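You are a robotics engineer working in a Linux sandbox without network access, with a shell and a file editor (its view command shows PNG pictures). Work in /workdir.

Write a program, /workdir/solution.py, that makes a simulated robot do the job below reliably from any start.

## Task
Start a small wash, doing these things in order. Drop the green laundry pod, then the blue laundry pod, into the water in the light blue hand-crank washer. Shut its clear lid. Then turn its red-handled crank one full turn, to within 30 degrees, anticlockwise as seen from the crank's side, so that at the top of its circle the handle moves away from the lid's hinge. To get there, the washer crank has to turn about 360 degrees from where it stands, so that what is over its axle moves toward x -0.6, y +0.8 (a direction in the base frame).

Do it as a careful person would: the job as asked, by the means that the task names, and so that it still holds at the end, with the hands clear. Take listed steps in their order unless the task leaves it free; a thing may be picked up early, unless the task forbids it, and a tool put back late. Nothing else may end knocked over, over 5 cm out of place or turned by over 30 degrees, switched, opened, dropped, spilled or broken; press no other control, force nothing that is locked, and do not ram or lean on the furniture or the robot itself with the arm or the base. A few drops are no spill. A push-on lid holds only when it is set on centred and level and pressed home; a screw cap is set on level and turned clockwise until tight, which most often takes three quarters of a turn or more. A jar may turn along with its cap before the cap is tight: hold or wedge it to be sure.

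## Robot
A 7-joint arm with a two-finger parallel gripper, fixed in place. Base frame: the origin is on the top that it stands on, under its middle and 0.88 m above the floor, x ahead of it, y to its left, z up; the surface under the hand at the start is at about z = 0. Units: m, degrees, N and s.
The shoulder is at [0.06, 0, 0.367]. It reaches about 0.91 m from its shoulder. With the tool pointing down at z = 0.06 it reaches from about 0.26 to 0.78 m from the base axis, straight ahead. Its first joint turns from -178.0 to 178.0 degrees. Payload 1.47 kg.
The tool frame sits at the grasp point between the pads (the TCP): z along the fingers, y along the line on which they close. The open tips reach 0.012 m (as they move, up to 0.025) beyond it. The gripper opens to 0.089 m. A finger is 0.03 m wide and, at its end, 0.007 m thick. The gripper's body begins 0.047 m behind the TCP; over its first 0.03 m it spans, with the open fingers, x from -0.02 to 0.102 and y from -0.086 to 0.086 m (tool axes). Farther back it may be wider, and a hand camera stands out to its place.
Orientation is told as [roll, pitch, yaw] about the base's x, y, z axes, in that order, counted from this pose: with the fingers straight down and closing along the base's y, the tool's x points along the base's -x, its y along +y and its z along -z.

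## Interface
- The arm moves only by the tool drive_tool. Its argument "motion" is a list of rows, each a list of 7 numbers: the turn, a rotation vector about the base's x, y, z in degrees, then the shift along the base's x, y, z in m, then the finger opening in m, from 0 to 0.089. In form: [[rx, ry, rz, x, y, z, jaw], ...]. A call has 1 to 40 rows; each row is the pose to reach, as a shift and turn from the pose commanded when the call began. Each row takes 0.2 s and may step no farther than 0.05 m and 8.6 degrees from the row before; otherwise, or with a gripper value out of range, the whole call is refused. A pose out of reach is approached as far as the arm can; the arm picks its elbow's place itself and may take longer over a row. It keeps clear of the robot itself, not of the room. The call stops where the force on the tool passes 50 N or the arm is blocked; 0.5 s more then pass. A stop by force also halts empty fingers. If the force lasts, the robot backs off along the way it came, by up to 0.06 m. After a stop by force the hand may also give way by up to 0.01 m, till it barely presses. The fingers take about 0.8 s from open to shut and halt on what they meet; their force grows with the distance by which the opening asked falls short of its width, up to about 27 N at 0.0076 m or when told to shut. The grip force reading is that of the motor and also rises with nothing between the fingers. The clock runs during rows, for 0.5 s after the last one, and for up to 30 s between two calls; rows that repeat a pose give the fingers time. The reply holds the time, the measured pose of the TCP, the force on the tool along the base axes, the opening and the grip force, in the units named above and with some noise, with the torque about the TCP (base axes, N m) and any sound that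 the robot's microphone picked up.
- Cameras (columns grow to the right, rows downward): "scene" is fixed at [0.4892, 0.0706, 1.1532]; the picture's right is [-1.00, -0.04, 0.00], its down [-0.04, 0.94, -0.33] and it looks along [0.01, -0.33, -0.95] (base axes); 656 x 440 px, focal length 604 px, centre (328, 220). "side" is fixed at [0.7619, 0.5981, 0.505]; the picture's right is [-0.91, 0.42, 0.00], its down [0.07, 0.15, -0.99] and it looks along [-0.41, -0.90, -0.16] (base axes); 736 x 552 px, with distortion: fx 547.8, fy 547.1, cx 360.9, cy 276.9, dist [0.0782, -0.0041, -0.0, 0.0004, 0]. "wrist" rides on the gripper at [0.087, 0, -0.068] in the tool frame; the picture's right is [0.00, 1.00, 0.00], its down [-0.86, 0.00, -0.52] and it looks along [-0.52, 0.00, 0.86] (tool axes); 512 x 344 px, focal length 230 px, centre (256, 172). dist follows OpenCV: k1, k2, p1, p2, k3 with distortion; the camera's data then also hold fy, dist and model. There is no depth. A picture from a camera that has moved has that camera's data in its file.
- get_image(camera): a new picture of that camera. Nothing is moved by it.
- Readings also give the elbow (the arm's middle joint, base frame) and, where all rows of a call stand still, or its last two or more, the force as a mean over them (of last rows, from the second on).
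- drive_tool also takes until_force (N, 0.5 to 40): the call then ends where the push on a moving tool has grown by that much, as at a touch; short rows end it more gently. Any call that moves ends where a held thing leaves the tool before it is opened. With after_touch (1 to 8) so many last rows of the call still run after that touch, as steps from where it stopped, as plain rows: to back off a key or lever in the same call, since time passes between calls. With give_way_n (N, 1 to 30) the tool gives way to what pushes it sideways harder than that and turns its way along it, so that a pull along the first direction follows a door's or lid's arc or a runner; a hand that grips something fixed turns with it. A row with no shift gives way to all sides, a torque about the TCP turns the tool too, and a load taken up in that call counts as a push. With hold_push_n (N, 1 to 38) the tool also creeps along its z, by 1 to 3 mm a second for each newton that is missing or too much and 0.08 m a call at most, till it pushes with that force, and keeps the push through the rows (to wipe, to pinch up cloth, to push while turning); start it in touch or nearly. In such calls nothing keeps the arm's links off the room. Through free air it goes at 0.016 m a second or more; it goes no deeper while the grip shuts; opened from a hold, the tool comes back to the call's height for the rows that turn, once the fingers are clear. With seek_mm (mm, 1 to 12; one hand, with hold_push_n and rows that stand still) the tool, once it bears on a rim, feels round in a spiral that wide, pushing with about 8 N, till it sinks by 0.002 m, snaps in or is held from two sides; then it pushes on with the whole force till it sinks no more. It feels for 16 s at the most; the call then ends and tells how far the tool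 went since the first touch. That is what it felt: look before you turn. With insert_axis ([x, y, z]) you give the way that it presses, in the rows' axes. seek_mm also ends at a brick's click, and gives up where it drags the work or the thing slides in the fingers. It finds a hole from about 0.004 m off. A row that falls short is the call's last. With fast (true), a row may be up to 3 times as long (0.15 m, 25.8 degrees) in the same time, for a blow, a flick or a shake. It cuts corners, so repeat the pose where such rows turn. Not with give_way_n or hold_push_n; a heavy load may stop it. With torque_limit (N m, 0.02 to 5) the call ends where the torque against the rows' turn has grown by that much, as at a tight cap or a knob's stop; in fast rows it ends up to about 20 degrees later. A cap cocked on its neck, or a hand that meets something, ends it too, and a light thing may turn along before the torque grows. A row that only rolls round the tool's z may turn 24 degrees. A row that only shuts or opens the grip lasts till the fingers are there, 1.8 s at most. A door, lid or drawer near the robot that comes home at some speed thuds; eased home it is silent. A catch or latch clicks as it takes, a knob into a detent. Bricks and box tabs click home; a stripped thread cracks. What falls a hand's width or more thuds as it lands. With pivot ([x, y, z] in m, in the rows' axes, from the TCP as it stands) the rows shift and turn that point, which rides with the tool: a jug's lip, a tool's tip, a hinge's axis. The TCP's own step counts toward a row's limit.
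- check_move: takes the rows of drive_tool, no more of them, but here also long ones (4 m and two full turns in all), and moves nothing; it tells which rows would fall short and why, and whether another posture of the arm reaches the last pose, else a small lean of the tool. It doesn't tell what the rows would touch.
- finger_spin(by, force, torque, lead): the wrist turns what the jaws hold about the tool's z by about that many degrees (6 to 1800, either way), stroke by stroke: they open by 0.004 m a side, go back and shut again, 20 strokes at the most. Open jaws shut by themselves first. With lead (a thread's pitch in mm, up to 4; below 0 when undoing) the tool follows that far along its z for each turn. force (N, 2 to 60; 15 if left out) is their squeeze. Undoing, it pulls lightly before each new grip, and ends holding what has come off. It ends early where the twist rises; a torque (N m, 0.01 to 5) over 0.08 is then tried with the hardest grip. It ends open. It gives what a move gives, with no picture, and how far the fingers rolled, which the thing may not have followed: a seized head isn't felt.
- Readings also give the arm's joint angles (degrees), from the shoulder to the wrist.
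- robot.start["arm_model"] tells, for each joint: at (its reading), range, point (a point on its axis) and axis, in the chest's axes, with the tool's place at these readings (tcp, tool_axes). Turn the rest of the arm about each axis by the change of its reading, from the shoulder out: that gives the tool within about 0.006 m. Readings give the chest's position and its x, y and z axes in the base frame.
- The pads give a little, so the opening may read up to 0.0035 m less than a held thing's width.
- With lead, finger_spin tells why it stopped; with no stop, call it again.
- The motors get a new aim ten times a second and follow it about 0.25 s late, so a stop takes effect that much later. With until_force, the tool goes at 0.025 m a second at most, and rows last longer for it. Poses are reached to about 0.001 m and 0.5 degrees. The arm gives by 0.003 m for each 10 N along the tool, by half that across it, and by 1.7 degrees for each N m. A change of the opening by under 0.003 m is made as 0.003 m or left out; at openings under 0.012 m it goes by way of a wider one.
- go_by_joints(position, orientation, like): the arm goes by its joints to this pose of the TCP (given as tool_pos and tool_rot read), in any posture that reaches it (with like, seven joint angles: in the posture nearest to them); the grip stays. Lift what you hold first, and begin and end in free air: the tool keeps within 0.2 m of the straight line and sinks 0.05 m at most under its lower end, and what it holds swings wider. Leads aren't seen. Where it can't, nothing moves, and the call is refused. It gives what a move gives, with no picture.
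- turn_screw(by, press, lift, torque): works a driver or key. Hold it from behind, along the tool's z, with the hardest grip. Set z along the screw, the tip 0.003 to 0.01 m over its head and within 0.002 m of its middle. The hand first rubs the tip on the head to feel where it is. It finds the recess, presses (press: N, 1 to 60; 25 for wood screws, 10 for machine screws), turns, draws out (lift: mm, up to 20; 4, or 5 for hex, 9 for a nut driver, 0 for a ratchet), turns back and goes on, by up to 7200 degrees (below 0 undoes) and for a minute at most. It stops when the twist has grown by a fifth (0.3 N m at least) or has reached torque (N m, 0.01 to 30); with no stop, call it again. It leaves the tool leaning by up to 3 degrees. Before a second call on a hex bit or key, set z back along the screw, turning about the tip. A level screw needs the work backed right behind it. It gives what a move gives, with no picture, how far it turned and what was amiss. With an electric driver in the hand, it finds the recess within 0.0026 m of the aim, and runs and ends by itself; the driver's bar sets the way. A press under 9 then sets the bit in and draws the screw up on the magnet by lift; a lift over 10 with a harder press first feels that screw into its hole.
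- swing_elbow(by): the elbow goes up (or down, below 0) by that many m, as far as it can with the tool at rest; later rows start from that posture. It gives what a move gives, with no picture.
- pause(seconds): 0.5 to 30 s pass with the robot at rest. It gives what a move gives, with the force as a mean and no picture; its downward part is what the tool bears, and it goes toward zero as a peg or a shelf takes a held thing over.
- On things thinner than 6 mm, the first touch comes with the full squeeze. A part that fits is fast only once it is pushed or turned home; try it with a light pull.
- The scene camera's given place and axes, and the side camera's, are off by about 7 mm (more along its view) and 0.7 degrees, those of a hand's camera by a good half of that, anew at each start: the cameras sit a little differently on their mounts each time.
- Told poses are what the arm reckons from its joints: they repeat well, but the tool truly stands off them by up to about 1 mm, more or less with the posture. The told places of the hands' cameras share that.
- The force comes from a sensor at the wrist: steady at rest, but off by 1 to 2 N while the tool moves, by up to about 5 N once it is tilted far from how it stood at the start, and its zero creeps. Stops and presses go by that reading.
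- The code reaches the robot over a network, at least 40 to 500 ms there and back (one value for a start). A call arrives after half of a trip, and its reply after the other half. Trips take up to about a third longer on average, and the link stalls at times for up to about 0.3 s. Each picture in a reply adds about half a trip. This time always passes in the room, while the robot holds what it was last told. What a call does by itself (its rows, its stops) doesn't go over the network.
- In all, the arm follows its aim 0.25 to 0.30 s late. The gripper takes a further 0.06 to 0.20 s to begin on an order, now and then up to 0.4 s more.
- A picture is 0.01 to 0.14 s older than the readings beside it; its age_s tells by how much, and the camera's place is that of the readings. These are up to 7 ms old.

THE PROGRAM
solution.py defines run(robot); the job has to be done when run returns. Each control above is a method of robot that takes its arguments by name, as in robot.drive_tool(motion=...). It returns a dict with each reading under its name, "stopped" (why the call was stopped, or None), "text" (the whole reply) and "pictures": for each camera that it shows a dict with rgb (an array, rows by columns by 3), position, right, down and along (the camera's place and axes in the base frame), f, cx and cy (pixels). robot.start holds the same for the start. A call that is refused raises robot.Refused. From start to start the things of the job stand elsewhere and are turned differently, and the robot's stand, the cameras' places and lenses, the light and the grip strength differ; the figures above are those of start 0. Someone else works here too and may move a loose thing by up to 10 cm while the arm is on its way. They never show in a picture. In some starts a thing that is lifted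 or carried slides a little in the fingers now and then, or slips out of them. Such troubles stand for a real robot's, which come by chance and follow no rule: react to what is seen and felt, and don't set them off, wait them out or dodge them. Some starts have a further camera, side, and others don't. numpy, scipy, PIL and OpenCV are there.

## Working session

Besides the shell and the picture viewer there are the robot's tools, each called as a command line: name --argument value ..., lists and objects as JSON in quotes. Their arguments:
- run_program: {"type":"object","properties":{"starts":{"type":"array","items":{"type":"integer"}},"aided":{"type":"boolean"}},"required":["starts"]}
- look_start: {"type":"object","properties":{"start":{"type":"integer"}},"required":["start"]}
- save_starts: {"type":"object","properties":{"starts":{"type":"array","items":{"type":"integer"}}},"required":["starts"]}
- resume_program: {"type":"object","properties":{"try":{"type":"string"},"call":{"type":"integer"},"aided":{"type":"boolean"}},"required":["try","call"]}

Start 0 reads:
t: 0.0
tool_pos: [0.326, 0.0254, 0.5894]
tool_rot: [-0.1, 0.0, 0.1]
wrist_force: [0.0, 0.0, 0.0]
ft_torque: [0.0, 0.0, 0.0]
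opening: 0.0887
grip_force: 0.1
joint angles: [53.8, -36.6, -24.3, 99.7, -15.6, 113.6, -152.5]
elbow: [-0.003, -0.1231, 0.631]
chest position: [0.0001, -0.0, 0.367]
chest axes: [[1.0, 0.0, 0.0], [0.0, 1.0, 0.0], [0.0, 0.0, 1.0]]
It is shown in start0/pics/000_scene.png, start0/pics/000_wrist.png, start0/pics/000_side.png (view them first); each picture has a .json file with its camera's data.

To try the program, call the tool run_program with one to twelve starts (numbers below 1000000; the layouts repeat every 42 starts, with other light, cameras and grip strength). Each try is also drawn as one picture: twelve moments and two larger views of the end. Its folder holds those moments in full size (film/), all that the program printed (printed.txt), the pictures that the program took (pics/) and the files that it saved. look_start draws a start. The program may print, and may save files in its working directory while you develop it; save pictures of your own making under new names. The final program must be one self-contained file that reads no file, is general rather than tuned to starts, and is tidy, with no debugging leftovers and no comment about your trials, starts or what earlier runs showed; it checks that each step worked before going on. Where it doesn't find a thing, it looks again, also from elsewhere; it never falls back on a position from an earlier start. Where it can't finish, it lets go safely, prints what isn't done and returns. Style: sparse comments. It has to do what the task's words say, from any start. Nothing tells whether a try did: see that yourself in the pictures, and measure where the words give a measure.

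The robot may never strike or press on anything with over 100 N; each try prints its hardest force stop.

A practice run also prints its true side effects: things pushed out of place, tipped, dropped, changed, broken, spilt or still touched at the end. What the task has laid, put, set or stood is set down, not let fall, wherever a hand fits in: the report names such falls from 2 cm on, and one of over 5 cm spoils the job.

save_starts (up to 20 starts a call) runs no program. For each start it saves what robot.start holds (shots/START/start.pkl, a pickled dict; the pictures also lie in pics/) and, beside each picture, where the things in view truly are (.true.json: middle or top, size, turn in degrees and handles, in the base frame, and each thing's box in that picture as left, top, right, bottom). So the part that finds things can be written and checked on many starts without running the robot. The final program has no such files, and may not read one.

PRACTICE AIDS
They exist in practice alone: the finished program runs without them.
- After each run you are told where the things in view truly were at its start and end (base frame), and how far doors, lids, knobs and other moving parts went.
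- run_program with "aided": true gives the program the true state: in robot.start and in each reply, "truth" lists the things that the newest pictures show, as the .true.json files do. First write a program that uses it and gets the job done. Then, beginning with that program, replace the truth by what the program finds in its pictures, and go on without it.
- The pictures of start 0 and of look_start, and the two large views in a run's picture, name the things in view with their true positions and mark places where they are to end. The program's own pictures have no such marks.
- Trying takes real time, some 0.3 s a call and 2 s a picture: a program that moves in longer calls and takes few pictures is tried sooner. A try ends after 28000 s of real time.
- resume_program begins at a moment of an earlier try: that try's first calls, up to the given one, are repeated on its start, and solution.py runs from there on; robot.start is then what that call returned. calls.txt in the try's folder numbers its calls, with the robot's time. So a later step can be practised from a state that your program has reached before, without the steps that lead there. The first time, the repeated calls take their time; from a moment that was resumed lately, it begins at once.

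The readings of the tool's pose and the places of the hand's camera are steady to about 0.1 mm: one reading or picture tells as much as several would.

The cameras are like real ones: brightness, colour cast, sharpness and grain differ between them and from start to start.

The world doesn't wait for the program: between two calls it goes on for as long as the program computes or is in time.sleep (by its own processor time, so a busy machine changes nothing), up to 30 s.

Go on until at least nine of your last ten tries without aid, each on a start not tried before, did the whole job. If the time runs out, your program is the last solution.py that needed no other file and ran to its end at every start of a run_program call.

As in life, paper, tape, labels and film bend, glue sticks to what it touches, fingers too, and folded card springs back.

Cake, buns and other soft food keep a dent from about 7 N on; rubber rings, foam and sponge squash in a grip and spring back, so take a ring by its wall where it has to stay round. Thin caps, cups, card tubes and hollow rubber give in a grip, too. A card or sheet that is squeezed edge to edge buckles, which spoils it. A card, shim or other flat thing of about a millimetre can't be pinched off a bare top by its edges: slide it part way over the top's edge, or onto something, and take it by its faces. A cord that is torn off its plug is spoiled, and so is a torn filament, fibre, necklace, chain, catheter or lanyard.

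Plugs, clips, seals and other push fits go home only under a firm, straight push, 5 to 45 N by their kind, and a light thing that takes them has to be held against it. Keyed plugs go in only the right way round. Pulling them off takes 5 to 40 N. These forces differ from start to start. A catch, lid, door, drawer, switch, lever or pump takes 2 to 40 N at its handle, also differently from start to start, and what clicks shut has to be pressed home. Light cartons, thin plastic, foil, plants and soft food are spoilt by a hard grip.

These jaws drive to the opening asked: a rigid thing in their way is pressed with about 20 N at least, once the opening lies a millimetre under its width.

```bash
cd /workdir; ls -laR . | head -50; cat start0/pics/*.json; nproc; free -g; python3 -V; python3 -c "import cv2, scipy, numpy; print(cv2.__version__, scipy.__version__, numpy.__version__)"
```

```text
.:
total 16
drwxr-xr-x  4 agent agent 4096 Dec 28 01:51 .
drwxr-xr-x 22 root  root  4096 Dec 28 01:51 ..
drwxr-xr-x  2 agent agent 4096 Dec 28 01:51 pics
drwxr-xr-x  3 agent agent 4096 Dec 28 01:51 start0

./pics:
total 8
drwxr-xr-x 2 agent agent 4096 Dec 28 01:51 .
drwxr-xr-x 4 agent agent 4096 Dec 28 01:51 ..

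./start0:
total 12
drwxr-xr-x 3 agent agent 4096 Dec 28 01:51 .
drwxr-xr-x 4 agent agent 4096 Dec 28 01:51 ..
drwxr-xr-x 2 agent agent 4096 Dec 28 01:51 pics

./start0/pics:
total 1188
drwxr-xr-x 2 agent agent   4096 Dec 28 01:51 .
drwxr-xr-x 3 agent agent   4096 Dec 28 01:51 ..
-rw-r--r-- 1 agent agent    195 Jan  1  1970 000_scene.json
-rw-r--r-- 1 agent agent 440288 Jan  1  1970 000_scene.png
-rw-r--r-- 1 agent agent    272 Jan  1  1970 000_side.json
-rw-r--r-- 1 agent agent 497457 Jan  1  1970 000_side.png
-rw-r--r-- 1 agent agent    193 Jan  1  1970 000_wrist.json
-rw-r--r-- 1 agent agent 250709 Jan  1  1970 000_wrist.png
{"position": [0.4892, 0.0706, 1.1532], "right": [-0.9992, -0.04, 0.0], "down": [-0.0378, 0.9447, -0.3259], "along": [0.013, -0.3256, -0.9454], "f": 604.4, "cx": 328.0, "cy": 220.0, "age_s": 0.04}{"position": [0.7619, 0.5981, 0.505], "right": [-0.9081, 0.4188, 0.0], "down": [0.0687, 0.149, -0.9864], "along": [-0.4131, -0.8958, -0.1641], "f": 547.8, "cx": 360.9, "cy": 276.9, "fy": 547.1, "dist": [0.0782, -0.0041, -0.0, 0.0004, 0], "model": "radial", "age_s": 0.023}{"position": [0.2391, 0.0252, 0.6566], "right": [-0.0017, 1.0, 0.0001], "down": [0.856, 0.0013, 0.5171], "along": [0.5171, 0.0009, -0.856], "f": 229.5, "cx": 256.0, "cy": 172.0, "age_s": 0.047}2
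               total        used        free      shared  buff/cache   available
Mem:               3           0           3           0           0           3
Swap:              0           0           0
Python 3.13.15
4.12.0 1.16.1 2.3.5
```

View /workdir/start0/pics/000_scene.png

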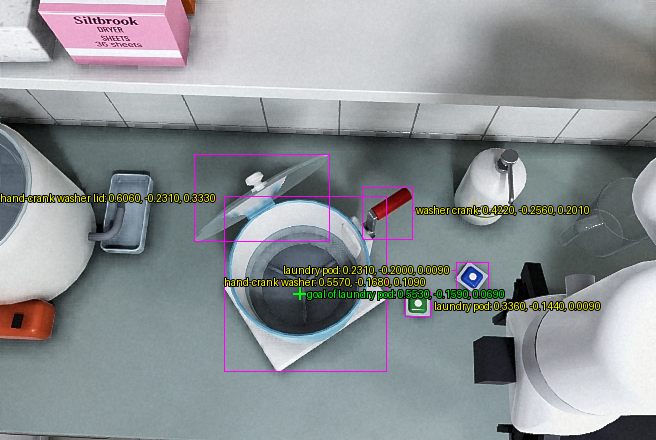

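View /workdir/start0/pics/000_wrist.png

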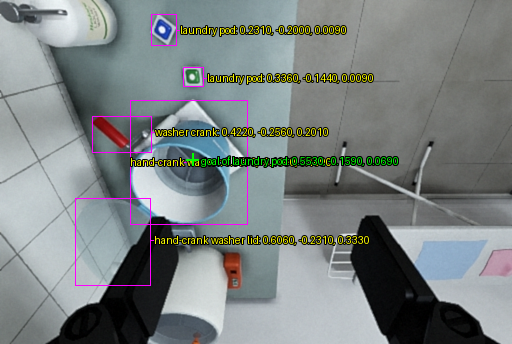

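View /workdir/start0/pics/000_side.png

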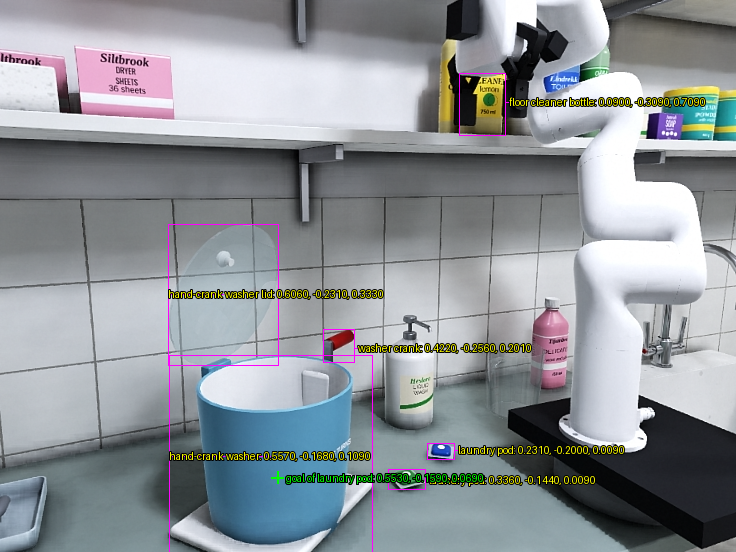

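save_starts --starts '[0,1,2,3,4,5,6,7,8,9,10,11,12,13,14,15,16,17,18,19]'

```text
shots/0: start.pkl, pics/000_scene.true.json, pics/000_wrist.true.json, pics/000_side.true.json
shots/1: start.pkl, pics/000_scene.true.json, pics/000_wrist.true.json, pics/000_side.true.json
shots/2: start.pkl, pics/000_scene.true.json, pics/000_wrist.true.json, pics/000_side.true.json
shots/3: start.pkl, pics/000_scene.true.json, pics/000_wrist.true.json, pics/000_side.true.json
shots/4: start.pkl, pics/000_scene.true.json, pics/000_wrist.true.json, pics/000_side.true.json
shots/5: start.pkl, pics/000_scene.true.json, pics/000_wrist.true.json, pics/000_side.true.json
start 6: the simulator could not run this start; take another
shots/7: start.pkl, pics/000_scene.true.json, pics/000_wrist.true.json, pics/000_side.true.json
start 8: the simulator could not run this start; take another
shots/9: start.pkl, pics/000_scene.true.json, pics/000_wrist.true.json, pics/000_side.true.json
shots/10: start.pkl, pics/000_scene.true.json, pics/000_wrist.true.json, pics/000_side.true.json
shots/11: start.pkl, pics/000_scene.true.json, pics/000_wrist.true.json, pics/000_side.true.json
shots/12: start.pkl, pics/000_scene.true.json, pics/000_wrist.true.json, pics/000_side.true.json
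shots/13: start.pkl, pics/000_scene.true.json, pics/000_wrist.true.json, pics/000_side.true.json
shots/14: start.pkl, pics/000_scene.true.json, pics/000_wrist.true.json, pics/000_side.true.json
shots/15: start.pkl, pics/000_scene.true.json, pics/000_wrist.true.json, pics/000_side.true.json
shots/16: start.pkl, pics/000_scene.true.json, pics/000_wrist.true.json, pics/000_side.true.json
shots/17: start.pkl, pics/000_scene.true.json, pics/000_wrist.true.json, pics/000_side.true.json
shots/18: start.pkl, pics/000_scene.true.json, pics/000_wrist.true.json, pics/000_side.true.json
shots/19: start.pkl, pics/000_scene.true.json, pics/000_wrist.true.json, pics/000_side.true.json
```

```bash
cd /workdir; ls -R shots | head -30; ls pics | head
```

```text
shots:
0
1
10
11
12
13
14
15
16
17
18
19
2
3
4
5
7
9

shots/0:
pics
start.pkl

shots/0/pics:
000_scene.json
000_scene.png
000_scene.true.json
000_side.json
000_side.png
```

save_starts --starts '[20,21,22,23,24,25,26,27,28,29,30,31]'

```text
shots/20: start.pkl, pics/000_scene.true.json, pics/000_wrist.true.json, pics/000_side.true.json
shots/21: start.pkl, pics/000_scene.true.json, pics/000_wrist.true.json, pics/000_side.true.json
shots/22: start.pkl, pics/000_scene.true.json, pics/000_wrist.true.json, pics/000_side.true.json
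shots/23: start.pkl, pics/000_scene.true.json, pics/000_wrist.true.json, pics/000_side.true.json
shots/24: start.pkl, pics/000_scene.true.json, pics/000_wrist.true.json, pics/000_side.true.json
shots/25: start.pkl, pics/000_scene.true.json, pics/000_wrist.true.json, pics/000_side.true.json
shots/26: start.pkl, pics/000_scene.true.json, pics/000_wrist.true.json, pics/000_side.true.json
shots/27: start.pkl, pics/000_scene.true.json, pics/000_wrist.true.json, pics/000_side.true.json
start 28: the simulator could not run this start; take another
shots/29: start.pkl, pics/000_scene.true.json, pics/000_wrist.true.json, pics/000_side.true.json
shots/30: start.pkl, pics/000_scene.true.json, pics/000_wrist.true.json, pics/000_side.true.json
shots/31: start.pkl, pics/000_scene.true.json, pics/000_wrist.true.json, pics/000_side.true.json
```

```bash
cd /workdir; cat shots/0/pics/*.true.json; python3 -c "
import pickle
d=pickle.load(open('shots/0/start.pkl','rb'))
for k,v in d.items():
    if k=='pictures':
        for c,p in v.items(): print(c,{a:(b if a!='rgb' else b.shape) for a,b in p.items()})
    else: print(k,v)
"
```

```text
{"time_s": 0.0, "things": [{"name": "laundry pod", "centre": [0.336, -0.144, 0.009], "size": [0.04, 0.04, 0.017], "yaw": 90.0, "tilt": 0, "foot_top_z": [0.0, 0.017], "box": [405, 291, 430, 316]}, {"name": "hand-crank washer", "centre": [0.557, -0.168, 0.109], "size": [0.255, 0.237, 0.218], "yaw": -144.0, "tilt": 0, "foot_top_z": [0.0, 0.218], "box": [224, 196, 386, 371]}, {"name": "laundry pod", "centre": [0.231, -0.2, 0.009], "size": [0.04, 0.04, 0.017], "yaw": 54.0, "tilt": 0, "foot_top_z": [0.0, 0.017], "box": [456, 262, 488, 294]}, {"name": "hand-crank washer lid", "centre": [0.606, -0.231, 0.333], "handles": [[0.611, -0.237, 0.387]], "moves": "turns",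 "axis": [0.8, 0.59, 0.0], "pivot": [0.624, -0.256, 0.216], "now": 74.7, "shut_open": [0.0, 100.0], "box": [194, 154, 329, 241]}, {"name": "washer crank", "centre": [0.422, -0.256, 0.201], "handles": [[0.404, -0.269, 0.225]], "moves": "turns", "axis": [-0.8, -0.59, 0.0], "pivot": [0.444, -0.239, 0.15], "now": -0.0, "shut_open": [0.0, 360.0], "box": [362, 187, 412, 239]}, {"name": "floor cleaner bottle", "centre": [0.09, -0.309, 0.709], "size": [0.08, 0.056, 0.238], "yaw": 172.0, "tilt": 0, "foot_top_z": [0.59, 0.828]}]}{"time_s": 0.0, "things": [{"name": "laundry pod", "centre": [0.336, -0.144, 0.009], "size": [0.04, 0.04, 0.017], "yaw": 90.0, "tilt": 0, "foot_top_z": [0.0, 0.017], "box": [388, 469, 425, 489]}, {"name": "hand-crank washer", "centre": [0.557, -0.168, 0.109], "size": [0.255, 0.237, 0.218], "yaw": -144.0, "tilt": 0, "foot_top_z": [0.0, 0.218], "box": [169, 355, 372, 557]}, {"name": "laundry pod", "centre": [0.231, -0.2, 0.009], "size": [0.04, 0.04, 0.017], "yaw": 54.0, "tilt": 0, "foot_top_z": [0.0, 0.017], "box": [427, 443, 454, 459]}, {"name": "hand-crank washer lid", "centre": [0.606, -0.231, 0.333], "handles": [[0.611, -0.237, 0.387]], "moves": "turns", "axis": [0.8, 0.59, 0.0], "pivot": [0.624, -0.256, 0.216], "now": 74.7, "shut_open": [0.0, 100.0], "box": [168, 224, 278, 365]}, {"name": "washer crank", "centre": [0.422, -0.256, 0.201], "handles": [[0.404, -0.269, 0.225]], "moves": "turns", "axis": [-0.8, -0.59, 0.0], "pivot": [0.444, -0.239, 0.15], "now": -0.0, "shut_open": [0.0, 360.0], "box": [323, 329, 354, 362]}, {"name": "floor cleaner bottle", "centre": [0.09, -0.309, 0.709], "size": [0.08, 0.056, 0.238], "yaw": 172.0, "tilt": 0, "foot_top_z": [0.59, 0.828], "box": [459, 73, 505, 135]}]}{"time_s": 0.0, "things": [{"name": "laundry pod", "centre":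 [0.336, -0.144, 0.009], "size": [0.04, 0.04, 0.017], "yaw": 90.0, "tilt": 0, "foot_top_z": [0.0, 0.017], "box": [183, 67, 203, 86]}, {"name": "hand-crank washer", "centre": [0.557, -0.168, 0.109], "size": [0.255, 0.237, 0.218], "yaw": -144.0, "tilt": 0, "foot_top_z": [0.0, 0.218], "box": [130, 100, 247, 224]}, {"name": "laundry pod", "centre": [0.231, -0.2, 0.009], "size": [0.04, 0.04, 0.017], "yaw": 54.0, "tilt": 0, "foot_top_z": [0.0, 0.017], "box": [151, 14, 176, 45]}, {"name": "hand-crank washer lid", "centre": [0.606, -0.231, 0.333], "handles": [[0.611, -0.237, 0.387]], "moves": "turns", "axis": [0.8, 0.59, 0.0], "pivot": [0.624, -0.256, 0.216], "now": 74.7, "shut_open": [0.0, 100.0], "box": [75, 198, 150, 285]}, {"name": "washer crank", "centre": [0.422, -0.256, 0.201], "handles": [[0.404, -0.269, 0.225]], "moves": "turns", "axis": [-0.8, -0.59, 0.0], "pivot": [0.444, -0.239, 0.15], "now": -0.0, "shut_open": [0.0, 360.0], "box": [92, 116, 151, 152]}, {"name": "floor cleaner bottle", "centre": [0.09, -0.309, 0.709], "size": [0.08, 0.056, 0.238], "yaw": 172.0, "tilt": 0, "foot_top_z": [0.59, 0.828]}]}stopped None
text t: 0.0
tool_pos: [0.326, 0.0254, 0.5894]
tool_rot: [-0.1, 0.0, 0.1]
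wrist_force: [0.0, 0.0, 0.0]
ft_torque: [0.0, 0.0, 0.0]
opening: 0.0887
grip_force: 0.1
joint angles: [53.8, -36.6, -24.3, 99.7, -15.6, 113.6, -152.5]
elbow: [-0.003, -0.1231, 0.631]
chest position: [0.0001, -0.0, 0.367]
chest axes: [[1.0, 0.0, 0.0], [0.0, 1.0, 0.0], [0.0, 0.0, 1.0]]
t 0.0
tool_pos [0.326, 0.0254, 0.5894]
tool_rot [-0.1, 0.0, 0.1]
wrist_force [0.0, 0.0, 0.0]
ft_torque [0.0, 0.0, 0.0]
opening 0.0887
grip_force 0.1
joint angles [53.8, -36.6, -24.3, 99.7, -15.6, 113.6, -152.5]
elbow [-0.003, -0.1231, 0.631]
chest position [0.0001, -0.0, 0.367]
chest axes [[1.0, 0.0, 0.0], [0.0, 1.0, 0.0], [0.0, 0.0, 1.0]]
scene {'position': array([0.4892, 0.0706, 1.1532]), 'right': array([-0.9992, -0.04  ,  0.    ]), 'down': array([-0.0378,  0.9447, -0.3259]), 'along': array([ 0.013 , -0.3256, -0.9454]), 'f': 604.4, 'cx': 328.0, 'cy': 220.0, 'age_s': 0.04, 'rgb': (440, 656, 3)}
wrist {'position': array([0.2391, 0.0252, 0.6566]), 'right': array([-1.7e-03,  1.0e+00,  1.0e-04]), 'down': array([0.856 , 0.0013, 0.5171]), 'along': array([ 0.5171,  0.0009, -0.856 ]), 'f': 229.5, 'cx': 256.0, 'cy': 172.0, 'age_s': 0.047, 'rgb': (344, 512, 3)}
side {'position': array([0.7619, 0.5981, 0.505 ]), 'right': array([-0.9081,  0.4188,  0.    ]), 'down': array([ 0.0687,  0.149 , -0.9864]), 'along': array([-0.4131, -0.8958, -0.1641]), 'f': 547.8, 'cx': 360.9, 'cy': 276.9, 'fy': 547.1, 'dist': array([ 0.0782, -0.0041, -0.    ,  0.0004,  0.    ]), 'model': 'radial', 'age_s': 0.023, 'rgb': (552, 736, 3)}
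arm_model {'at': [53.81, -36.56, -24.27, 99.69, -15.56, 113.59, -152.51], 'range': [[-175.0, 175.0], [-116.0, 118.0], [-175.0, 175.0], [-3.0, 181.0], [-175.0, 175.0], [-95.0, 178.0], [-175.0, 175.0]], 'point': [[0.06, 0.0, 0.0], [0.06, 0.0, 0.0], [-0.0431, -0.1408, 0.2354], [-0.0029, -0.1226, 0.2639], [0.2584, -0.0095, 0.4694], [0.2584, -0.0095, 0.4694], [0.3258, 0.0256, 0.3724]], 'axis': [[0.0, 0.0, 1.0], [-0.807, 0.5905, 0.0], [-0.3517, -0.4807, 0.8033], [-0.5407, 0.8048, 0.2448], [0.8125, 0.4241, 0.4], [-0.4624, 0.8867, -0.001], [0.0003, -0.0009, -1.0]], 'slides': [False, False, False, False, False, False, False], 'tcp': [0.3259, 0.0254, 0.2226], 'tool_axes': [[-1.0, -0.0009, -0.0003], [-0.0009, 1.0, -0.0009], [0.0003, -0.0009, -1.0]]}
```

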